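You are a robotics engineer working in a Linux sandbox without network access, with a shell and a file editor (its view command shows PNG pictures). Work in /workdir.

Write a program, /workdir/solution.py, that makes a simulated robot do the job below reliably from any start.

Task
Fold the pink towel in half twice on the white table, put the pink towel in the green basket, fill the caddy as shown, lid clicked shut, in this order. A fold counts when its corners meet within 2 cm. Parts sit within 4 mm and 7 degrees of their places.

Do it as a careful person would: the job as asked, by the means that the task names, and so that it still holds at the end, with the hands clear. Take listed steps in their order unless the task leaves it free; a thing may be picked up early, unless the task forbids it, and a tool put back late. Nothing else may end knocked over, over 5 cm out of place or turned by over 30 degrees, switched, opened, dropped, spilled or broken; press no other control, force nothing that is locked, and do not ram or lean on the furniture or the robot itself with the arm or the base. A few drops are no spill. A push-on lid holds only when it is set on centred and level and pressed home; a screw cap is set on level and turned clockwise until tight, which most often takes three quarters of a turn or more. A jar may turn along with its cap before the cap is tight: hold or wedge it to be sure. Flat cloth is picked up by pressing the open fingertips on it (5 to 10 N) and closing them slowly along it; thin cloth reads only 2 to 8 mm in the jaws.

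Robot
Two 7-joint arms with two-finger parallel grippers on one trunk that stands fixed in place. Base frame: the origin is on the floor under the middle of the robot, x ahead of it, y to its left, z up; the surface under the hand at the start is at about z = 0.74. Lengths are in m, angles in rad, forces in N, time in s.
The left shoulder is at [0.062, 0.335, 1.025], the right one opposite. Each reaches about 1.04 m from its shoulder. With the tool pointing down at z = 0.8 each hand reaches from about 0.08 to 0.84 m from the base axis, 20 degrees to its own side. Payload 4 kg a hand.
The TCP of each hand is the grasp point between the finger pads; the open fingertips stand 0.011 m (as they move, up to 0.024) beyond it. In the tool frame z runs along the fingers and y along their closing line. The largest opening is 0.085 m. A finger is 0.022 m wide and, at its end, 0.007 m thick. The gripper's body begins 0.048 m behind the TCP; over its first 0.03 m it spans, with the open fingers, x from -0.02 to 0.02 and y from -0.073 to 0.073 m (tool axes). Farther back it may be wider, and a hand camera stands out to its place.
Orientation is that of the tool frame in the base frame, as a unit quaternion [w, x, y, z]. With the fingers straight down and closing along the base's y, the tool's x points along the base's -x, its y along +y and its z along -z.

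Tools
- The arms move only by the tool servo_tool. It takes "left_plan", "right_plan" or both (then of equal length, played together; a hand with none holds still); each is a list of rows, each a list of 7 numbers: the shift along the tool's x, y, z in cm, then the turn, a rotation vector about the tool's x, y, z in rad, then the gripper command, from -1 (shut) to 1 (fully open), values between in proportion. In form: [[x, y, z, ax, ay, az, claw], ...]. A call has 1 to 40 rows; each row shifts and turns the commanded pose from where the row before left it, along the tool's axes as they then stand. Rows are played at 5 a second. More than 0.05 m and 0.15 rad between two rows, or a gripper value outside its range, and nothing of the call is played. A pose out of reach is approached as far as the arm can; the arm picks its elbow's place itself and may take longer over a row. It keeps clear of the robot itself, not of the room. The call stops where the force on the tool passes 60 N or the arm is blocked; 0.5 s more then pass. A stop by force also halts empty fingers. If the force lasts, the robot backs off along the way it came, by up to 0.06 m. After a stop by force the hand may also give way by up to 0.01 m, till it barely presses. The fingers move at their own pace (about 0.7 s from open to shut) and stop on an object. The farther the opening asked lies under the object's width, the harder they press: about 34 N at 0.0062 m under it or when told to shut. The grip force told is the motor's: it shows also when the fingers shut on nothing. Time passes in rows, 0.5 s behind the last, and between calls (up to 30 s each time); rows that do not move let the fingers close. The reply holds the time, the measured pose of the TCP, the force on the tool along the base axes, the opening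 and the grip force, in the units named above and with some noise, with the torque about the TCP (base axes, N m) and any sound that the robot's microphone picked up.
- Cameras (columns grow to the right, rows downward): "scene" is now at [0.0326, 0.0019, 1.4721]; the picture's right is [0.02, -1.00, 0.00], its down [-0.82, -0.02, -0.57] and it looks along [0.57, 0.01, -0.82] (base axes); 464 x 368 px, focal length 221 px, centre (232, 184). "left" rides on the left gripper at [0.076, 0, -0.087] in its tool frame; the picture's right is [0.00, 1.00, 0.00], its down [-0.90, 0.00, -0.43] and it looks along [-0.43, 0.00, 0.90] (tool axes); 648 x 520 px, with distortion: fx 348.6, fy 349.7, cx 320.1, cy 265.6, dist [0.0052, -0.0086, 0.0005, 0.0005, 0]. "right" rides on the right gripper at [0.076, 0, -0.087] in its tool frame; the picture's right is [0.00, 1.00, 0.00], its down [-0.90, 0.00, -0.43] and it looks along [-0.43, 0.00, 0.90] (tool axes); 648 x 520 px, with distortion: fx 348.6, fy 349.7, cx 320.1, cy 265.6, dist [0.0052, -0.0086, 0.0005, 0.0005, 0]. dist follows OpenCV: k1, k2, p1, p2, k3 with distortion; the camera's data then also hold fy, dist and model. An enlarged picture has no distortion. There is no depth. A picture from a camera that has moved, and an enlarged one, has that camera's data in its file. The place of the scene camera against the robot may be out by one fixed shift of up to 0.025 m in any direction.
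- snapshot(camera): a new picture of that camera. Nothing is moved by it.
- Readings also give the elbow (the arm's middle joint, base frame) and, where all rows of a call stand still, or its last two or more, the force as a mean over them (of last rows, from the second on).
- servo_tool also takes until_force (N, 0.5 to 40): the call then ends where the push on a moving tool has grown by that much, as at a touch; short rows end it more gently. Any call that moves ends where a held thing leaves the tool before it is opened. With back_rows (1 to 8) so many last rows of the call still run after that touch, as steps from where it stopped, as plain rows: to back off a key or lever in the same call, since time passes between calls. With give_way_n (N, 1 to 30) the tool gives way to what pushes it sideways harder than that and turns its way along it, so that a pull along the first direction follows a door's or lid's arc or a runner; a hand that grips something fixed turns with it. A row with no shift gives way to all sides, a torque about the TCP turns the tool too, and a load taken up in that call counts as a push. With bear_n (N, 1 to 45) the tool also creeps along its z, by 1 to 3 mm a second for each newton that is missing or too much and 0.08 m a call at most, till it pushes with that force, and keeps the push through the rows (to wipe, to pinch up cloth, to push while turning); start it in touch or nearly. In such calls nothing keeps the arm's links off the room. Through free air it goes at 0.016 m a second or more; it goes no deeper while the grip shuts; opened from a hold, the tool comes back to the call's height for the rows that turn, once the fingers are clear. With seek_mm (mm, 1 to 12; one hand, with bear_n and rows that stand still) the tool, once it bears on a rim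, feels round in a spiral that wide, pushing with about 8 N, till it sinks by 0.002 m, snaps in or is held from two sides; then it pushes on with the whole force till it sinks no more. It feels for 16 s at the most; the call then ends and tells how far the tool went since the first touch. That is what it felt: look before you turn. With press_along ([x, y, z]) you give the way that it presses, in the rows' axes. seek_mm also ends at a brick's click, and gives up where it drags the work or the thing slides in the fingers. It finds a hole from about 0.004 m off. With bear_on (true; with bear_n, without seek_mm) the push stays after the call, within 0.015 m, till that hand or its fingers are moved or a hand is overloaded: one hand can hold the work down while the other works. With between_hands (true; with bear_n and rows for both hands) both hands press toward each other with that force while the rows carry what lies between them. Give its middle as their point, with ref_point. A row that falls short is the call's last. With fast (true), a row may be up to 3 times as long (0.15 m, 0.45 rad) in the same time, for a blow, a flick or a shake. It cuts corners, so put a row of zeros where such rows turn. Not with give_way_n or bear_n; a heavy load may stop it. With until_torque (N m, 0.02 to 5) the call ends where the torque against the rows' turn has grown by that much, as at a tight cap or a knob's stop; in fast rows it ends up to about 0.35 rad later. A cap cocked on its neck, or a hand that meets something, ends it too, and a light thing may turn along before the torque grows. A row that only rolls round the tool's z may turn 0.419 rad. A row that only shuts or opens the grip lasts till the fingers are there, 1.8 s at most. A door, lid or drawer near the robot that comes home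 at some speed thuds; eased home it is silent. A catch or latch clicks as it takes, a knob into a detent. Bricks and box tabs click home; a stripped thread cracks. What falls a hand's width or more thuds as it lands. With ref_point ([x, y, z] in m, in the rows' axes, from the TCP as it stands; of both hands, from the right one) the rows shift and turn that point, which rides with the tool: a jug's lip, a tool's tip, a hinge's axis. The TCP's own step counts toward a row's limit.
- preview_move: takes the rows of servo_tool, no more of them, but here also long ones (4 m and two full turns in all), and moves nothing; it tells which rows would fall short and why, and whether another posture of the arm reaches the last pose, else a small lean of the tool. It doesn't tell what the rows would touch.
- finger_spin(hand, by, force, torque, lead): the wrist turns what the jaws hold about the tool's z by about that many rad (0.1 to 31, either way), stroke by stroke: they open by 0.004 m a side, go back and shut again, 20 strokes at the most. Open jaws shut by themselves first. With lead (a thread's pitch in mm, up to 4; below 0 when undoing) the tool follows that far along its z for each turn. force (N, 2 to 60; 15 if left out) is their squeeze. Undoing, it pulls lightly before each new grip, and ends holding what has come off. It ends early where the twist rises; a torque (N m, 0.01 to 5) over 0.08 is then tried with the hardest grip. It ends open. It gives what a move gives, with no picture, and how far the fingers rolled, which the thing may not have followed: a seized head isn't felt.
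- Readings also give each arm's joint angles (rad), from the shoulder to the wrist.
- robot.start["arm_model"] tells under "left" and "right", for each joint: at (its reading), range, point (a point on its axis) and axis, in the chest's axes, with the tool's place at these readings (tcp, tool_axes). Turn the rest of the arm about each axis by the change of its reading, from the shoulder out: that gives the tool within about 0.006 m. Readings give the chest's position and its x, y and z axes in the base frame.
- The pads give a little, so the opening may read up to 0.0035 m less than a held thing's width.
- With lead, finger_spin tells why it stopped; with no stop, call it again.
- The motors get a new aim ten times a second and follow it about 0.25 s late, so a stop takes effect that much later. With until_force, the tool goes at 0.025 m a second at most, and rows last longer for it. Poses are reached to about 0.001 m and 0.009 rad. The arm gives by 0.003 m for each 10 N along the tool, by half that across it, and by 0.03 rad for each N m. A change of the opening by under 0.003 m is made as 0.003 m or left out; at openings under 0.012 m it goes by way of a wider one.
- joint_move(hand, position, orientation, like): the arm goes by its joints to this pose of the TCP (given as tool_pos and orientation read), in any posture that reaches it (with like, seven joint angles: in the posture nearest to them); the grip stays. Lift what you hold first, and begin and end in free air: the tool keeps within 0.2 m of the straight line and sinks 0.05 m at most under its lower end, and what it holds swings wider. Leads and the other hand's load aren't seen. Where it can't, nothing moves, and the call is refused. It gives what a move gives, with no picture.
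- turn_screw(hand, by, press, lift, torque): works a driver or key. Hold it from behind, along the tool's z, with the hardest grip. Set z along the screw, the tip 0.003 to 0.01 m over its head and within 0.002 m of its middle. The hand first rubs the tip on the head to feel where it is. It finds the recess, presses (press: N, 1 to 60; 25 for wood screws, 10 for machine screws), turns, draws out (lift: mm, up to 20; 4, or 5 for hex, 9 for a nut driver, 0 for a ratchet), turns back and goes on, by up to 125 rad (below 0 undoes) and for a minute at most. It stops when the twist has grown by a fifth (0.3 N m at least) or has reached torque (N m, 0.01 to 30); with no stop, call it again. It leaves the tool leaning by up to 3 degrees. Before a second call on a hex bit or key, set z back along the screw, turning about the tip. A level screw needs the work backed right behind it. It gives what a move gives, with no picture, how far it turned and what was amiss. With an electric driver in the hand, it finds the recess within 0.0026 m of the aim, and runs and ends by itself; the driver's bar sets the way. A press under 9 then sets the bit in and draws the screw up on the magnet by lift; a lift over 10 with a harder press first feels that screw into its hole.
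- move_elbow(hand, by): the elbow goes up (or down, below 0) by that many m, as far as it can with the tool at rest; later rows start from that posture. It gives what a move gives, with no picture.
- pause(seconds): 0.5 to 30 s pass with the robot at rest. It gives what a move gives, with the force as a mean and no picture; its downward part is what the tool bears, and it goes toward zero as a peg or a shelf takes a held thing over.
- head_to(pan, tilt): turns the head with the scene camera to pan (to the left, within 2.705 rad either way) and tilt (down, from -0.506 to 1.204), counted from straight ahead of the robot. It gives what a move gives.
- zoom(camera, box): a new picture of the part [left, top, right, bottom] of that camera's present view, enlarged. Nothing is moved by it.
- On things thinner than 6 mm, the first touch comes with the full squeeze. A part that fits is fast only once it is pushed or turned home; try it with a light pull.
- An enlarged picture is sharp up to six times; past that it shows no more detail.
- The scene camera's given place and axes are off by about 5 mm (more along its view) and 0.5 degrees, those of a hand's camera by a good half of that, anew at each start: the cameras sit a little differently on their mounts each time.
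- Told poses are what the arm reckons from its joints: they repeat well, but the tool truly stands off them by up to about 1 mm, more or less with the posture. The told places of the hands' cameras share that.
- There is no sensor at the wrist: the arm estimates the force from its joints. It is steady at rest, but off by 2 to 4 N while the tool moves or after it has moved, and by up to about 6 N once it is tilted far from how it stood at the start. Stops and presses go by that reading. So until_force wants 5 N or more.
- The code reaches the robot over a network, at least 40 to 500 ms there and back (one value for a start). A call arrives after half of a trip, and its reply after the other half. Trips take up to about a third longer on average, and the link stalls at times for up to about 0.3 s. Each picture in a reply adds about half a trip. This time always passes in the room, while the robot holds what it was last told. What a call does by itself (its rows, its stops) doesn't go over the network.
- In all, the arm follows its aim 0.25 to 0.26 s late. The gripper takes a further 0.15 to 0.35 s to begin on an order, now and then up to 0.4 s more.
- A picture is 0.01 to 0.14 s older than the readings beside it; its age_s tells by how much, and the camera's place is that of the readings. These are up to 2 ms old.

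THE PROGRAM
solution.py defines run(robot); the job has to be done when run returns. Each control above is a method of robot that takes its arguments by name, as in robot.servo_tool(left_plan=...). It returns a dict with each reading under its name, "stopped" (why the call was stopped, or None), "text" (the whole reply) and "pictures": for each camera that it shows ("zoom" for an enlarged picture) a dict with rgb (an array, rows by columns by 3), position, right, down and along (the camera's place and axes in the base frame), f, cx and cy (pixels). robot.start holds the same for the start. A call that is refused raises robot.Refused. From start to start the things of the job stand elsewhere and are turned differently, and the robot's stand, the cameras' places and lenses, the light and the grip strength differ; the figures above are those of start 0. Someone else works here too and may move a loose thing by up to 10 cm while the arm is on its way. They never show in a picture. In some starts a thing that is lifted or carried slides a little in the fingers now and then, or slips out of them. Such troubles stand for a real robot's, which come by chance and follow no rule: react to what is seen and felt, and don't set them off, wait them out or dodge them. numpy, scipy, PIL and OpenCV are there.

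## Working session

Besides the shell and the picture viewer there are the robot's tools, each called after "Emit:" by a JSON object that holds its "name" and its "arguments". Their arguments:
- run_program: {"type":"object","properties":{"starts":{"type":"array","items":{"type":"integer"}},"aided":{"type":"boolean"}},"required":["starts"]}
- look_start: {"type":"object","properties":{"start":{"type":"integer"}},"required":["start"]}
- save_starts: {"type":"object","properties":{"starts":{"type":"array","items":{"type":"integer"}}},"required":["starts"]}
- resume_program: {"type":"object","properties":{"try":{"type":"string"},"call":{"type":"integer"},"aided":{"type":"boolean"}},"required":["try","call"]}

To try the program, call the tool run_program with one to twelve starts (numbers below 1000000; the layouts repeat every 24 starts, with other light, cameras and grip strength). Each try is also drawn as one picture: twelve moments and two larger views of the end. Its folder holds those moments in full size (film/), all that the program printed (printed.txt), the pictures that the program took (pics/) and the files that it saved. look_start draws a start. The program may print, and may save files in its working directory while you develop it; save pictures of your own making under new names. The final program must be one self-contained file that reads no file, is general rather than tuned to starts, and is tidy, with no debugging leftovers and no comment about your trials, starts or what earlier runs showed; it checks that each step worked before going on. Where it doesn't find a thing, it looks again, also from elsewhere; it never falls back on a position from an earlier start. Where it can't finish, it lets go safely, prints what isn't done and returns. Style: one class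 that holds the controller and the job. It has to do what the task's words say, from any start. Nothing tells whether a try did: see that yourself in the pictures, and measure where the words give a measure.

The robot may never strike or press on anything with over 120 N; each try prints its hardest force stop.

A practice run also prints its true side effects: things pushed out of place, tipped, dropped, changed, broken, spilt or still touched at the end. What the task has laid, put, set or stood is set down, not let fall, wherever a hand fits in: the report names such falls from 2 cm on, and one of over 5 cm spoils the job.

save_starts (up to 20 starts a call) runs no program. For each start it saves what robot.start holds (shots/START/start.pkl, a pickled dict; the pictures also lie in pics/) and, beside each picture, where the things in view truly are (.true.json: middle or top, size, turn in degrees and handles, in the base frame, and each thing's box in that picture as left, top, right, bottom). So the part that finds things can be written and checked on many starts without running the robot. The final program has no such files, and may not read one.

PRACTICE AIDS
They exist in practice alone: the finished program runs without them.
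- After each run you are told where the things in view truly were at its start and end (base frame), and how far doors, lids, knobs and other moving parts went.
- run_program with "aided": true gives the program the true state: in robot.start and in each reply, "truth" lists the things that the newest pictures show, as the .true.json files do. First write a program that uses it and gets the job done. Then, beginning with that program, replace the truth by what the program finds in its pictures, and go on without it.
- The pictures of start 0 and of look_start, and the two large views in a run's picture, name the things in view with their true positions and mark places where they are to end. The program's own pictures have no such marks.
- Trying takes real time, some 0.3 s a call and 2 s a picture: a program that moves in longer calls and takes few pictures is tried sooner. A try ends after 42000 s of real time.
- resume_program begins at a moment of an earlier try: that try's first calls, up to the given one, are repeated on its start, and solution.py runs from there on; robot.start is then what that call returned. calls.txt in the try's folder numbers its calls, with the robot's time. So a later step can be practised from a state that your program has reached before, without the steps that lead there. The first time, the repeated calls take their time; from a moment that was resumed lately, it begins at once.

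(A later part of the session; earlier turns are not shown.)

```bash
cd /workdir; ls; wc -l src/*; cat src/b2_things.py; cat dev/build.sh
```

```text
__pycache__
dev
pics
runs
shots
solution.py
src
start0
tmp
toy
   75 src/a_head.py
   38 src/b1_view.py
  130 src/b2_things.py
  300 src/b3_see.py
  110 src/b4_cloth.py
  182 src/c_motion.py
   92 src/d_look.py
  377 src/e_towel.py
  322 src/f_parts.py
   35 src/g_whole.py
    2 src/z_run.py
 1663 total
def loft(rings):
    """Points round a convex body, from rings of (height, half length, half width, corner radius)."""
    angles = np.radians([quarter + step for quarter in (0, 90, 180, 270) for step in (0, 15, 30, 45, 60, 75, 90)])
    signs = np.repeat([[1, 1], [-1, 1], [-1, -1], [1, -1]], 7, axis=0)
    return np.vstack([np.column_stack([signs * [x - r, y - r] + r * np.column_stack([np.cos(angles), np.sin(angles)]),
                                       np.full(len(angles), z)]) for z, x, y, r in rings])


def rounded_box(x, y, height, r):
    edge = [(0, r), (0.3 * r, 0.3 * r), (r, 0)]
    return loft([(z, x - inset, y - inset, r - inset) for rise, inset in edge for z in (rise, height - rise)])


def skin(thing):
    """Points close together all round a thing."""
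    return np.vstack([np.linspace(piece, np.roll(piece, -1, 0), 12).reshape(-1, 3) for piece in thing.pieces])


def caddy_edges():
    """The edges of the caddy's top: points, the way from the top over the edge, and whether a hole lies there."""
    found = []
    for middle, half, hole in (((0, 0), CADDY[:2] / 2, 0), (PARTS["dish"].place, (0.0435, 0.0292), 0),
                               (PARTS["comb"].place, (0.0152, 0.0042), 1)):
        for side in (np.array([1, 0]), np.array([0, 1]), np.array([-1, 0]), np.array([0, -1])):
            length = abs(across(side) @ half) - 0.002
            for s in np.linspace(-length, length, int(length / (0.0015 if hole else 0.003)) + 1):
                found.append([*(middle + side * half + s * across(side)), CADDY[2], *(-side if hole else side), hole])
    for key, radius in (("mug", 0.0266), ("tube", 0.0162), ("brush", 0.0081)):
        for angle in np.linspace(0, 2 * math.pi, 14 + int(700 * radius), endpoint=False):
            found.append([*(PARTS[key].place + radius * way(angle)), CADDY[2], *-way(angle), 1])
    found = np.array(found)
    return found[:, :3], np.column_stack([found[:, 3:5], np.zeros(len(found))]), found[:, 5] > 0


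# Colours: the range of hue (degrees) and of saturation.
COLOURS = {"blue": (205, 226, 0.50, 2), "light blue": (172, 217, 0.17, 0.52), "yellow": (38, 66, 0.24, 2),
           "red": (-8, 10, 0.38, 2), "green": (95, 175, 0.22, 2), "brown": (7, 30, 0.22, 0.66),
           "orange": (14, 46, 0.36, 2), "pink": (-42, -7, 0.2, 0.7), "mint": (92, 178, 0.125, 2)}

# The parts in the leaflet's order, each in its own frame with the origin under its foot. pieces: convex bodies;
# core: points inside its coloured portion; cover: the share of its outline that has its colour; turns: the turns that
# leave it the same (0: all); place: where it goes in the caddy's frame; rim and seat: the heights over the table at
# which its foot goes in and comes to rest; grip: the height of the fingertips over its foot, and its width there;
# facing: the camera's heading against it; nestle: the side of its hole against which it is stood, if it can't stand.
PARTS = {
    "dish": SimpleNamespace(
        name="soap dish", colour="blue", cover=1.0, turns=2, place=np.array([-0.0717, 0.0]),
        rim=0.036, seat=0.030, grip=0.0085, width=0.056, facing=0.0, nestle=0,
        pieces=[np.vstack([rounded_box(0.0422, 0.0277, 0.0135, 0.003), loft([(0.0195, 0.0394, 0.0249, 0.001)])])],
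        core=[(x, y, 0.012) for x in (-0.036, -0.012, 0.012, 0.036) for y in (-0.022, 0, 0.022)]),
    "soap": SimpleNamespace(
        name="soap", colour="yellow", cover=1.0, turns=2, place=np.array([-0.0717, 0.0]),
        rim=0.0495, seat=0.034, grip=0.0165, width=0.04, facing=0.0, nestle=0,
        pieces=[rounded_box(0.034, 0.02, 0.027, 0.006)],
        core=[(x, y, 0.018) for x in (-0.029, 0, 0.029) for y in (-0.016, 0, 0.016)]),
    "lid": SimpleNamespace(
        name="lid", colour="light blue", cover=1.0, turns=2, place=np.array([-0.0717, 0.0]),
        rim=0.0495, seat=0.044, grip=0.005, width=0.056, facing=0.0, nestle=0,
        pieces=[rounded_box(0.0425, 0.028, 0.023, 0.0035)],
        core=[(x, y, 0.018) for x in (-0.037, -0.012, 0.012, 0.037) for y in (-0.023, 0, 0.023)]),
    "mug": SimpleNamespace(
        name="mug", colour="red", cover=1.0, turns=0, place=np.array([0.0092, 0.0]),
        rim=0.036, seat=0.006, grip=0.055, width=0.056, facing=0.0, nestle=0,
        pieces=[loft([(z, r, r, r) for z, r in ((0, 0.022), (0.003, 0.0245), (0.088, 0.0285))])],
        core=[(*(0.021 * way(k * math.pi / 3)), z) for k in range(6) for z in (0.012, 0.078)]),
    "tube": SimpleNamespace(
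        name="toothpaste", colour="mint", cover=0.36, turns=2, place=np.array([0.0642, 0.0]),
        rim=0.036, seat=0.006, grip=0.092, width=0.011, facing=0.0, nestle=0,
        pieces=[loft([(0, 0.0135, 0.0118, 0.011), (0.002, 0.015, 0.0132, 0.0125), (0.022, 0.015, 0.0132, 0.0125),
                      (0.043, 0.016, 0.0122, 0.0122), (0.061, 0.0175, 0.0104, 0.0104), (0.124, 0.0225, 0.001, 0.001)])],
        core=[(*(0.011 * way(k * math.pi / 2)), z) for k in range(4) for z in (0.008, 0.052)]
        + [(x, 0, 0.121) for x in (-0.018, -0.006, 0.006, 0.018)]),
    "comb": SimpleNamespace(
        name="comb", colour="brown", cover=0.8, turns=1, place=np.array([0.103, 0.020]),
        rim=0.036, seat=0.006, grip=0.117, width=0.006, facing=math.pi, nestle=1,
        pieces=[rounded_box(0.014, 0.003, 0.15, 0.002)],
        core=[(x, 0, z) for x in (-0.01, 0, 0.01) for z in (0.045, 0.08, 0.11, 0.143)]),
    "brush": SimpleNamespace(
        name="toothbrush", colour="orange", cover=0.9, turns=1, place=np.array([0.1033, -0.018]),
        rim=0.036, seat=0.006, grip=0.146, width=0.011, facing=math.pi / 2, nestle=-1,
        pieces=[loft([(z, r, r, r) for z, r in ((0, 0.004), (0.004, 0.0065), (0.092, 0.0065), (0.126, 0.0028))]),
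                loft([(z, 0.0028, 0.0028, 0.0028) for z in (0.126, 0.151)]),
                rounded_box(0.0054, 0.0028, 0.027, 0.002) + [0, 0, 0.151]],
        core=[(0, 0, z) for z in (0.05, 0.065, 0.08, 0.095, 0.11, 0.13, 0.145)]),
}
THINGS = {**PARTS, "caddy": SimpleNamespace(name="caddy", turns=2, grip=0.008, width=0.078, facing=0.0,
                                            pieces=[rounded_box(0.124, 0.039, 0.036, 0.001)])}
TABLE_Z = 0.74
TRAY_Z = 0.744
TRAY = np.array([0.24, 0.30])
DISH_ON_TRAY = np.array([-0.054, -0.095])
RIM_Z = 0.78
CLOTH_Z = 0.744
TOWEL = np.array([0.338, 0.258])
CADDY = np.array([0.248, 0.078, 0.036])
CADDY_EDGES = caddy_edges()

# Ways to take a corner of the towel: how far from its tip, with what opening and how leant the fingers come down,
# how deep and how hard, the height under which they have to get, how far they then ease off, the height at which its
# outline lies, and the range of the gap between the shut fingers.
ACROSS = {"depth": 0.738, "force": 14, "ceiling": 0.77, "ease": 0.0, "level": CLOTH_Z, "gaps": (0.0013, 0.03),
          "leans": {"left": 0.15, "right": 0.15}}
GRABS = {name: SimpleNamespace(**{**ACROSS, **values}) for name, values in {
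    "first": {"bite": 0.02, "width": 0.045, "depth": 0.7405, "leans": {"left": 0.0}},
    "top": {"bite": 0.04, "width": 0.036, "depth": 0.744, "force": 6, "ceiling": 0.82, "ease": 0.002,
            "gaps": (0.0013, 0.0062), "leans": {"left": 0.0}},
    "single": {"bite": 0.016, "width": 0.058},
    "one layer": {"bite": 0.0, "width": 0.045, "gaps": (0.002, 0.03), "leans": {"left": 0.0, "right": 0.0}},
    "two layers": {"bite": 0.0, "width": 0.06, "gaps": (0.008, 0.03), "leans": {"left": 0.0}},
    "stack": {"bite": 0.055, "width": 0.078, "ceiling": 0.79, "gaps": (0.013, 0.04), "leans": {"left": 0.0}}}.items()}
LANE_MARGINS = (0.042, 0.022)
HELD_GAP = 0.0013
HANGING_LENGTH = 0.405

# The towel's shapes: the size along x and y, the height of the outline, and by what share it may miss a rectangle.
OPEN = SimpleNamespace(size=TOWEL, level=CLOTH_Z, slack=0.11)
HALVED = SimpleNamespace(size=np.array([0.175, 0.26]), level=0.747, slack=0.1)
QUARTERED = SimpleNamespace(size=np.array([0.17, 0.125]), level=0.754, slack=0.25)

# The folds. meeting: the corners of the half that ends on top, and those that come under them; hands: how far to the
# side each one pinches, and where its camera faces; lead and skew: how far the pinch is shifted and turned, since the
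# lower layers fall behind round the bend in which they are laid down; hanging: how far the halves hang down; drag,
# lean and end: the heading in which they are laid, how the hands lean and where they stop; shape: the result.
FOLDS = (
    SimpleNamespace(meeting=((2, 3), (0, 1)), hands={"left": (-0.085, -math.pi / 2), "right": (0.085, math.pi / 2)},
                    grab="one layer", lead=0.0125, skew=0.0, hanging=0.155, drag=math.pi, lean=0.4, end=(0.07, 0.0),
                    shape=HALVED),
    SimpleNamespace(meeting=((2,), (3,)), hands={"left": (-0.064, -math.pi / 2)},
                    grab="two layers", lead=0.004, skew=0.0, hanging=0.105, drag=math.pi / 2, lean=0.5, end=(0.125, 0.05),
                    shape=QUARTERED))
#!/bin/bash
cd /workdir; if [ $# -gt 0 ]; then (cat src/[a-y]*_*.py dev/dbg.py; echo "TAG='$(date +%s)'"; cat "$@") > solution.py; else cat src/*.py > solution.py; fi; python3 -m py_compile solution.py
```

```bash
cd /workdir; cat src/e_towel.py
```

```text
    # ------------------------------------------------------------------ the towel

    def in_lane(self, ahead, aside=0.0):
        return np.array([self.lane.front + ahead, self.lane.middle[1] + aside])

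    def see_towel(self, z=CLOTH_Z):
        """The towel's outline and corners in a new picture of the scene camera; it looks further afield if need be."""
        for half in (0.26, 0.5):
            self.view = self.overview(self.lane.middle, half)
            outline, corners = towel_in(self.view, self.lane.middle, half + 0.06, z)
            if outline is not None and area(outline) > 0.008 and np.abs(outline.mean(0) - self.lane.middle).max() < half:
                return outline, corners
        raise RuntimeError("the towel is not to be seen")

    def cloth_pose(self, hand, tips, inward, lean=0.15):
        """A waypoint of a hand that holds a corner, from which the cloth runs towards the heading inward."""
        return self.reaching(hand, tips, inward + self.facing[hand], lean * way(inward))

    def edge_poses(self, middle, z, span, inward=0.0, splay=math.pi / 4):
        """Waypoints of both hands with an edge between them, from which the cloth runs towards the heading inward."""
        return {hand: self.cloth_pose(hand, at(middle + SIDE[hand] * span / 2 * across(way(inward)), z),
                                      inward - SIDE[hand] * max(splay, 0.4 * self.facing[hand])) for hand in HANDS}

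    def holds(self, hand):
        return self.opening[hand] == 0 and self.gap(hand) > HELD_GAP

    def carry(self, waypoints, step=0.035):
        """Leads the hands that hold the towel through waypoints, each given by hand, and checks their hold."""
        stop = self.follow({hand: [waypoint[hand] for waypoint in waypoints] for hand in waypoints[0]}, step)
        if not all(self.holds(hand) for hand in waypoints[0]):
            raise RuntimeError("the towel slipped")
        if stop:
            raise RuntimeError(f"the towel could not be carried: {stop}")

    def let_go(self, *hands, width=0.05):
        """Opens the hands slowly, one after the other, and lifts them off the cloth."""
        for hand in hands:
            place = self.pose(hand)[0]
            self.follow({hand: [(place + 2e-4 * (1 + row) * UP, None, max(opening, self.gap(hand)))
                                for row, opening in enumerate(np.arange(0.012, width + 0.001, 0.005))]}, rest=1)
        self.follow({hand: [(self.pose(hand)[0] + 0.06 * UP, None, None)] for hand in hands}, step=0.025)

    def astride(self, hand, corner, grab, height):
        """A waypoint with the open fingers on both sides of a corner, and where their tips are to meet the table."""
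        lean = grab.leans[hand] * corner.inward
        yaw = heading(corner.inward) + self.facing[hand]
        axes = self.reaching(hand, at(corner.tip + grab.bite * corner.inward, TABLE_Z), yaw, lean, grab.width,
                             corner.inward)[1]
        tilt = axes[:2, 2] @ corner.inward
        tips = at(corner.tip + (grab.bite + 0.03 * max(tilt, 0)) * corner.inward, grab.depth + 0.011 * abs(tilt))
        if height:
            return self.reaching(hand, tips + height * UP, *yaw_and_lean(axes), grab.width)
        return tips - fingertip(grab.width) * axes[:, 2], axes, grab.width

    def seen_anew(self, hand, corner, z):
        """The corner as the hand's own camera shows it."""
        def unlike(other):
            return np.linalg.norm(other.tip - corner.tip) + 0.05 * np.linalg.norm(other.inward - corner.inward)

        found = towel_in(self.picture(hand), corner.tip, 0.17, z)[1]
        if not found or min(map(unlike, found)) > 0.13:
            raise RuntimeError("the towel's corner is gone")
        return min(found, key=unlike)

    def gather(self, hands, grab):
        """Shuts the fingers slowly along the table; two hands draw together by what they gather of their edge."""
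        starts, width = {hand: self.pose(hand) for hand in hands}, grab.width
        openings = [*np.arange(width - 0.005, 0.011, -0.005), 0.0, 0.0, 0.0]
        paths = {hand: [] for hand in hands}
        for hand, (place, axes) in starts.items():
            closer = grab.bite / 2 * unit((starts[OTHER[hand]][0] - place) * [1, 1, 0]) if len(hands) == 2 else np.zeros(3)
            for lagging, opening in zip([width, width] + openings, openings):
                back = (fingertip(lagging) - fingertip(width)) * axes[:, 2] + 1e-4 * len(paths[hand]) * axes[:, 0]
                paths[hand].append((place - back + grab.ease * UP + closer * (1 - opening / width), None, opening))
        for first in range(0, len(openings), 6):
            self.follow({hand: path[first:first + 6] for hand, path in paths.items()}, rest=2 * (first + 6 >= len(openings)))

    def come_over(self, corners, grab):
        """Brings the hands over their corners from their own sides, so that the arms keep clear of each other."""
        for hand, corner in corners.items():
            place, axes, _ = self.astride(hand, corner, grab, 0.09)
            apart = 0.06 * unit(corner.tip - corners[OTHER[hand]].tip) if len(corners) == 2 else np.zeros(2)
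            if hand == "right" and self.holds("left"):
                apart[1] -= np.clip(corner.tip[1] - self.lane.right - 0.1, 0, 0.15)
            self.swing(hand, place + at(apart, 0), axes)
            if apart[1] < -0.07:
                self.move(hand, place + at(apart, 0.03), axes)

    def take_corners(self, corners, grab, look=True):
        """Takes a corner of the towel in each of the given hands, with as many layers as the grab is meant for."""
        self.come_over(corners, grab)
        grab = SimpleNamespace(**vars(grab))
        for attempt in range(3):
            for glance in range(3):
                self.follow({hand: [self.astride(hand, corner, grab, 0.09)] for hand, corner in corners.items()})
                before = corners
                corners = {hand: self.seen_anew(hand, corner, grab.level) if look else corner
                           for hand, corner in before.items()}
                errors = [corners[hand].tip - before[hand].tip for hand in corners]
                if look and attempt == glance == 0:
                    self.scene_errors += [self.scene_shift + error for error in errors if np.linalg.norm(error) < 0.04]
                    self.scene_shift = np.median(self.scene_errors or [self.scene_shift], axis=0)
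                if np.linalg.norm(errors, axis=1).max() < 0.03:
                    break
            self.follow({hand: [self.astride(hand, corner, grab, 0.035)] for hand, corner in corners.items()})
            self.follow({hand: [self.astride(hand, corner, grab, 0)] for hand, corner in corners.items()},
                        step=0.005, until_force=grab.force)
            if all(self.tips(hand)[2] < grab.ceiling for hand in corners):
                self.gather(list(corners), grab)
            gaps = [self.gap(hand) for hand in corners]
            least, most = grab.gaps if attempt < 2 else (HELD_GAP, 0.03)
            if least < min(gaps) and max(gaps) < most:
                self.bite.update({hand: grab.bite for hand in corners})
                return
            self.let_go(*corners, width=grab.width)
            if most < max(gaps) < 0.03:
                grab.ease += 0.003
            else:
                grab.ease, grab.bite, grab.width = grab.ease / 3, grab.bite + 0.004, min(grab.width + 0.008, 0.084)
        raise RuntimeError("the towel's corner could not be gripped")

    def lift_towel(self, hint=None):
        """Hangs the towel from the left hand, by its flattest corner at the front right or near a hinted place."""
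        def doubt(corner):
            distance = corner.tip.sum() if hint is None else np.linalg.norm(corner.tip - hint)
            return corner.flaw / 0.0007 + abs(corner.angle - 1.54) / 0.2 + distance / 0.06

        tried = []
        for attempt in range(5):
            self.park(*HANDS)
            outline, corners = self.see_towel()
            corners = [corner for corner in corners if all(math.dist(corner.tip, tip) > 0.03 for tip in tried)]
            try:
                if attempt >= 2 or not corners:
                    corner = SimpleNamespace(tip=outline.mean(0) + [0, GRABS["top"].bite], inward=way(-math.pi / 2))
                    return self.lift_by(corner, GRABS["top"], outline.mean(0), look=False)
                corner = min(corners, key=doubt)
                tried.append(corner.tip)
                return self.lift_by(corner, GRABS["first"], outline.mean(0))
            except RuntimeError as setback:
                print("Trying again:", setback)
                self.hands_free()
        raise RuntimeError("the towel could not be lifted")

    def lift_by(self, corner, grab, middle, look=True):
        grab = SimpleNamespace(**vars(grab))
        self.facing["left"] = math.pi * (abs(self.roll("left", at(corner.tip, 0.8), tool_axes(heading(corner.inward)))) > 2.55)
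        while grab.bite < 0.05 and (corner.tip + grab.bite * corner.inward)[1] < self.lane.right + 0.02:
            grab.bite += 0.005
        self.take_corners({"left": corner}, grab, look)
        self.hang_aside(middle)

    def hang_aside(self, middle):
        """Lifts the towel over its middle, and then out of the right hand's way."""
        tips, inward = self.tips("left"), yaw_and_lean(self.pose("left")[1])[0] - self.facing["left"]
        self.carry([{"left": self.cloth_pose("left", place, angle, 0.0)} for place, angle in (
            (at(tips[:2] + 0.3 * (middle - tips[:2]), max(tips[2], 0.87)), inward), (at(middle, 1.08), inward),
            (at(self.in_lane(0.08, 0.05), 1.19), -math.pi / 2), (at(self.in_lane(0.08, 0.22), 1.19), -math.pi / 2))],
            0.045)

    def trail(self, length):
        """Drags the towel, which hangs down that far, to the left over the table; gives its outline and its corners."""
        self.park("right")
        self.carry([{"left": self.cloth_pose("left", at(self.in_lane(0.12, aside * length - 0.11), TABLE_Z + up * length),
                                             -math.pi / 2, 0.0)}
                    for aside, up in ((0, 1.09), (0, 1), (0.27, 0.89), (0.89, 0.47))], 0.04)
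        return self.see_towel()

    def opposite_corner(self, other_end):
        """Lays out the corner opposite the one by which the towel hangs; while it hangs by none, takes its other end."""
        for _ in range(5):
            outline, corners = self.trail(HANGING_LENGTH)
            corners = sorted((corner for corner in corners if corner.angle < 2.0 and corner.tip[1] < self.lane.middle[1] + 0.1),
                             key=lambda corner: corner.tip[1])
            lengths = [math.dist(at(corner.tip, CLOTH_Z), self.tips("left")) + self.bite["left"] for corner in corners]
            if lengths and lengths[0] > max([0.36] + [length + 0.03 for length in lengths[1:]]) and not other_end:
                return corners[0]
            end, other_end = outline[np.argmin(outline[:, 1])], False
            if end[1] > self.lane.middle[1] + 0.04:
                length = math.dist(at(end, CLOTH_Z), self.tips("left")) + 0.03
                self.hang_aside(self.in_lane(0.12, 0.1))
                outline = self.trail(length)[0]
                end = outline[np.argmin(outline[:, 1])]
            self.carry([{"left": self.cloth_pose("left", at(self.tips("left")[:2] + [0, 0.03], 0.795), -math.pi / 2, 0.0)}])
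            self.let_go("left")
            self.lift_towel(end)
        raise RuntimeError("the towel's opposite corner does not lie free")

    def hang_anew(self):
        """After a setback, hangs the towel from the left hand again; a folded one by its top layer's corner."""
        if self.holds("right") or self.tips("right")[2] < TRAVEL_Z:
            self.follow({"right": [(None, None, max(0.04, self.gap("right")))]}, rest=2)
            self.shift("right", [-0.01, -0.05, 0.06], step=0.025)
        self.park("right")
        corner, self.stack = self.stack, None
        if self.holds("left"):
            self.hang_aside(self.in_lane(0.12))
        elif corner is not None:
            self.lift_by(corner, GRABS["top"], corner.tip + 0.1 * corner.inward, look=False)
        else:
            self.lift_towel()

    def spread_out(self, opposite):
        """From the towel hanging by one corner, by way of a triangle, to the towel lying open."""
        self.facing["right"] = 0.0
        self.take_corners({"right": opposite}, GRABS["single"])
        span = np.linalg.norm(TOWEL) - sum(self.bite.values()) - 0.004
        self.carry([self.edge_poses(self.in_lane(ahead, span / 2 - 0.15), z, share * span, splay=math.pi / 2)
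                    for ahead, z, share in ((0.11, 0.88, 0.82), (0.08, 0.99, 0.9), (-0.01, 0.975, 1), (0.01, 0.94, 1),
                                            (0.24, 0.8, 1), (0.26, 0.79, 1))])
        hand, corner = self.upper_corner()
        self.let_go(hand)
        self.facing[hand] = 0.0
        self.take_corners({hand: corner}, GRABS["single"])
        self.hang_and_lay()

    def upper_corner(self):
        """The free corner of the triangle's upper flap, and the hand at the end of its long edge."""
        found = []
        for corner, hand in itertools.product(self.see_towel()[1], HANDS):
            edge = self.tips(hand)[:2] - corner.tip
            lengths = [np.linalg.norm(self.tips(end)[:2] - corner.tip) + self.bite[end] for end in (hand, OTHER[hand])]
            if np.abs(lengths - TOWEL + 0.015).sum() < 0.07:
                found.append((crease(self.view, corner.tip + 0.35 * edge, corner.tip + 0.65 * edge), hand, corner))
        if not found:
            raise RuntimeError("the towel did not open into a triangle")
        return max(found, key=lambda candidate: candidate[0])[1:]

    def span(self):
        """How far apart the hands are when a short edge is straight between them."""
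        return TOWEL[1] - 0.72 * sum(self.bite.values()) - 0.011

    def hang_and_lay(self):
        """Lifts the towel by the short edge between the hands and lays it down till it lies flat and free.

        Drawn away from the robot it shows its other edge; drawn back, the edge between the hands lies flat too.
        """
        def through(*stations):
            return [self.edge_poses(self.in_lane(ahead), z, self.span()) for ahead, z in stations]

        for _ in range(3):
            left, right = (self.tips(hand)[:2] for hand in HANDS)
            middle, inward = (left + right) / 2, heading(left - right) - math.pi / 2
            start = min(np.linalg.norm(left - right), self.span())
            self.carry([self.edge_poses(middle + 0.02 * way(inward), 0.83, start, inward),
                        self.edge_poses((middle + self.in_lane(0.15)) / 2, 0.96, start, inward / 2)]
                       + through((0.12, 1.11), (-0.03, 1.11), (-0.02, 1.07), (0.285, 0.835)))
            left, right = self.near_corners()
            if left is not None and (left.tip[0] + right.tip[0]) / 2 < self.in_lane(0.085)[0]:
                break
        else:
            raise RuntimeError("the towel does not come to lie flat")
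        self.carry(through((0.2, 0.97), (0.22, 1.1), (0.35, 1.1)))
        self.call("pause", seconds=1.0)
        self.carry(through((0.345, 1.07), (0.22, 0.985), (0.05, 0.83), (0.0, 0.768)), 0.03)
        self.let_go("right", "left")

    def near_corners(self):
        """The left and the right corner of the open towel's near edge, if that lies flat."""
        corners = self.see_towel()[1]
        left, right = (min((corner for corner in corners if abs(corner.angle - math.pi / 2) < 0.35
                            and corner.inward @ way(-SIDE[hand] * math.pi / 4) > 0.8),
                           key=lambda corner: corner.tip[0], default=None) for hand in HANDS)
        if left is None or right is None or abs(math.dist(left.tip, right.tip) - TOWEL[1]) > 0.025:
            return None, None
        return left, right

    def rectangle(self, middle, shape):
        """The corners of the towel, which has to lie as a rectangle of that shape; counter-clockwise from the near left.

        It takes two pictures with the hand turned differently, so that the way its camera sits cancels out.
        """
        self.park("right")
        found, turns = [], []
        for yaw in (0.4, -math.pi / 2):
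            picture = self.look("left", at(middle + [0.2 * shape.size[0], 0], shape.level), 0.16 + 0.7 * max(shape.size), yaw)
            fit, difference = rectangle_in(picture, middle, shape.size, shape.level)
            if difference > shape.slack:
                raise RuntimeError("the towel does not lie as an even rectangle")
            middle = fit[:2]
            found.append(fit)
            turns.append(np.exp(1j * yaw_and_lean(self.pose("left")[1])[0]))
        places = np.array(found)[:, :2] @ [1, 1j]
        middle = (places[0] * turns[1] - places[1] * turns[0]) / (turns[1] - turns[0])
        return placed(standing([middle.real, middle.imag], 0, np.mean(found, 0)[2]),
                      np.array([[-1, 1, 0], [-1, -1, 0], [1, -1, 0], [1, 1, 0]]) * at(shape.size / 2, 0))[:, :2]

    def fold(self, plan, corners):
        """Pinches the towel along its middle, lifts it so that both halves hang, and lays these down on each other."""
        def waypoints(place, z, drag, lean=0.0):
            return {hand: self.reaching(hand, at(place + aside * across(way(drag)), z), drag + facing, -lean * way(drag))
                    for hand, (aside, facing) in plan.hands.items()}

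        upper, lower = (corners[list(numbers)].mean(0) for numbers in plan.meeting)
        drag, middle = heading(lower - upper) + plan.skew, corners.mean(0)
        middle = middle + (((upper + lower) / 2 - middle) @ way(drag) - plan.lead) * way(drag)
        self.facing, self.stack = {hand: 0.0 for hand in HANDS}, None
        self.take_corners({hand: SimpleNamespace(tip=middle + aside * across(way(drag)), inward=way(drag + facing))
                           for hand, (aside, facing) in plan.hands.items()}, GRABS[plan.grab], look=False)
        end, length = self.in_lane(*plan.end), plan.hanging
        self.carry([waypoints(middle, 0.8, drag), waypoints(middle, 0.78 + length, drag),
                    waypoints(end - 1.48 * length * way(plan.drag), 0.77 + length, plan.drag)], 0.02)
        self.call("pause", seconds=1.0)
        self.carry([waypoints(end - back * length * way(plan.drag), 0.755 + up * length, plan.drag, share * plan.lean)
                    for back, up, share in ((1.42, 0.97, 0), (0.97, 0.77, 0.4), (0.58, 0.45, 0.75), (0.2, 0.13, 1), (0, 0, 1))],
                   0.02)
        starts = {hand: self.pose(hand) for hand in plan.hands}
        self.follow({hand: [(place + 0.008 * plan.lean * UP, None, self.gap(hand) + 0.022),
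                            (place + 0.008 * plan.lean * UP + 1e-4 * UP, None, None),
                            (place + 0.008 * plan.lean * UP + 2e-4 * UP, None, None),
                            (place - 0.05 * axes[:, 2], None, None)] for hand, (place, axes) in starts.items()}, step=0.01)
        return self.rectangle(end - 0.45 * length * way(plan.drag), plan.shape)

    def corner_view(self, corner):
        """A picture from straight above a corner of the folded towel."""
        place, axes, _ = self.reaching("left", at(corner.tip + [0, 0.075], 0.86), -math.pi / 2, opening=FULL_OPENING)
        self.swing("left", place, axes, FULL_OPENING)
        self.move("left", place, axes)
        return self.picture("left")

    def check_corners(self, corner, limit):
        """Finds the folded towel's open corner near a place, and checks that its layers meet there."""
        for _ in range(2):
            picture, before = self.corner_view(corner), corner.tip
            for reach in (0.045, 0.015):
                ahead, over = way(heading(corner.inward) + math.pi / 4), way(heading(corner.inward) + 3 * math.pi / 4)
                left = border(picture, corner.tip + 0.01 * ahead, corner.tip + 0.13 * ahead, reach, 0.753)
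                near = border(picture, corner.tip - 0.1 * over, corner.tip - 0.01 * over, reach, 0.753)
                if left is None or near is None:
                    raise RuntimeError("the folded towel's edges are not to be seen")
                ways = unit(left[1] - left[0]), unit(near[0] - near[1])
                along = np.linalg.solve(np.column_stack([ways[0], -ways[1]]), near[0] - left[0])[0]
                corner = SimpleNamespace(tip=left[0] + along * ways[0], inward=unit(ways[0] + ways[1]))
            if math.dist(corner.tip, before) < 0.02:
                break
        self.stack = corner
        return corner

    def fold_and_stow(self):
        """Folds the towel twice and lays it into the basket; after any setback it is hung up and spread out again."""
        self.lift_towel()
        self.move_caddy()
        unopened = 0
        for attempt in range(10):
            try:
                if attempt:
                    self.hang_anew()
                unopened += 1
                self.spread_out(self.opposite_corner(other_end=unopened % 3 == 0))
                unopened = 0
                return self.fold_twice()
            except (RuntimeError, self.robot.Refused) as setback:
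                print("Starting again with the towel:", setback)
        raise RuntimeError("the towel is not folded")

    def fold_twice(self):
        corners = self.rectangle(self.in_lane(0.16), OPEN)
        for plan in FOLDS:
            corners = self.fold(plan, corners)
            self.stack = corner_at(corners, 2)
        corner = self.check_corners(self.stack, 0.02)
        self.find_basket(self.basket[0])
        self.check_corners(self.put_in_basket(corner), 0.02)

    def put_in_basket(self, corner):
        """Carries the folded towel by its four corners and lays it into the basket; gives where these then lie."""
        middle, _, yaw = self.basket
        self.facing["left"], self.stack = math.pi, None
        self.take_corners({"left": corner}, GRABS["stack"], look=False)
        tips, inward = self.tips("left"), yaw + 0.75 * math.pi
        end = placed(standing(middle, 0, yaw), [0.075, -0.06, 0])[:2] + self.bite["left"] * way(inward)
        self.carry([{"left": self.reaching("left", at(place, z), angle + math.pi)} for place, z, angle in (
            (tips[:2], 0.8, heading(corner.inward)), (tips[:2] + 0.04 * corner.inward, 0.95, inward),
            (end + 0.11 * way(inward), 0.95, inward), (end + 0.11 * way(inward), 0.9, inward),
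            (end + 0.02 * way(inward), 0.8, inward), (end, tips[2] + 0.006, inward))], 0.025)
        self.let_go("left", width=GRABS["stack"].width)
        return SimpleNamespace(tip=end - self.bite["left"] * way(inward), inward=way(inward))
```

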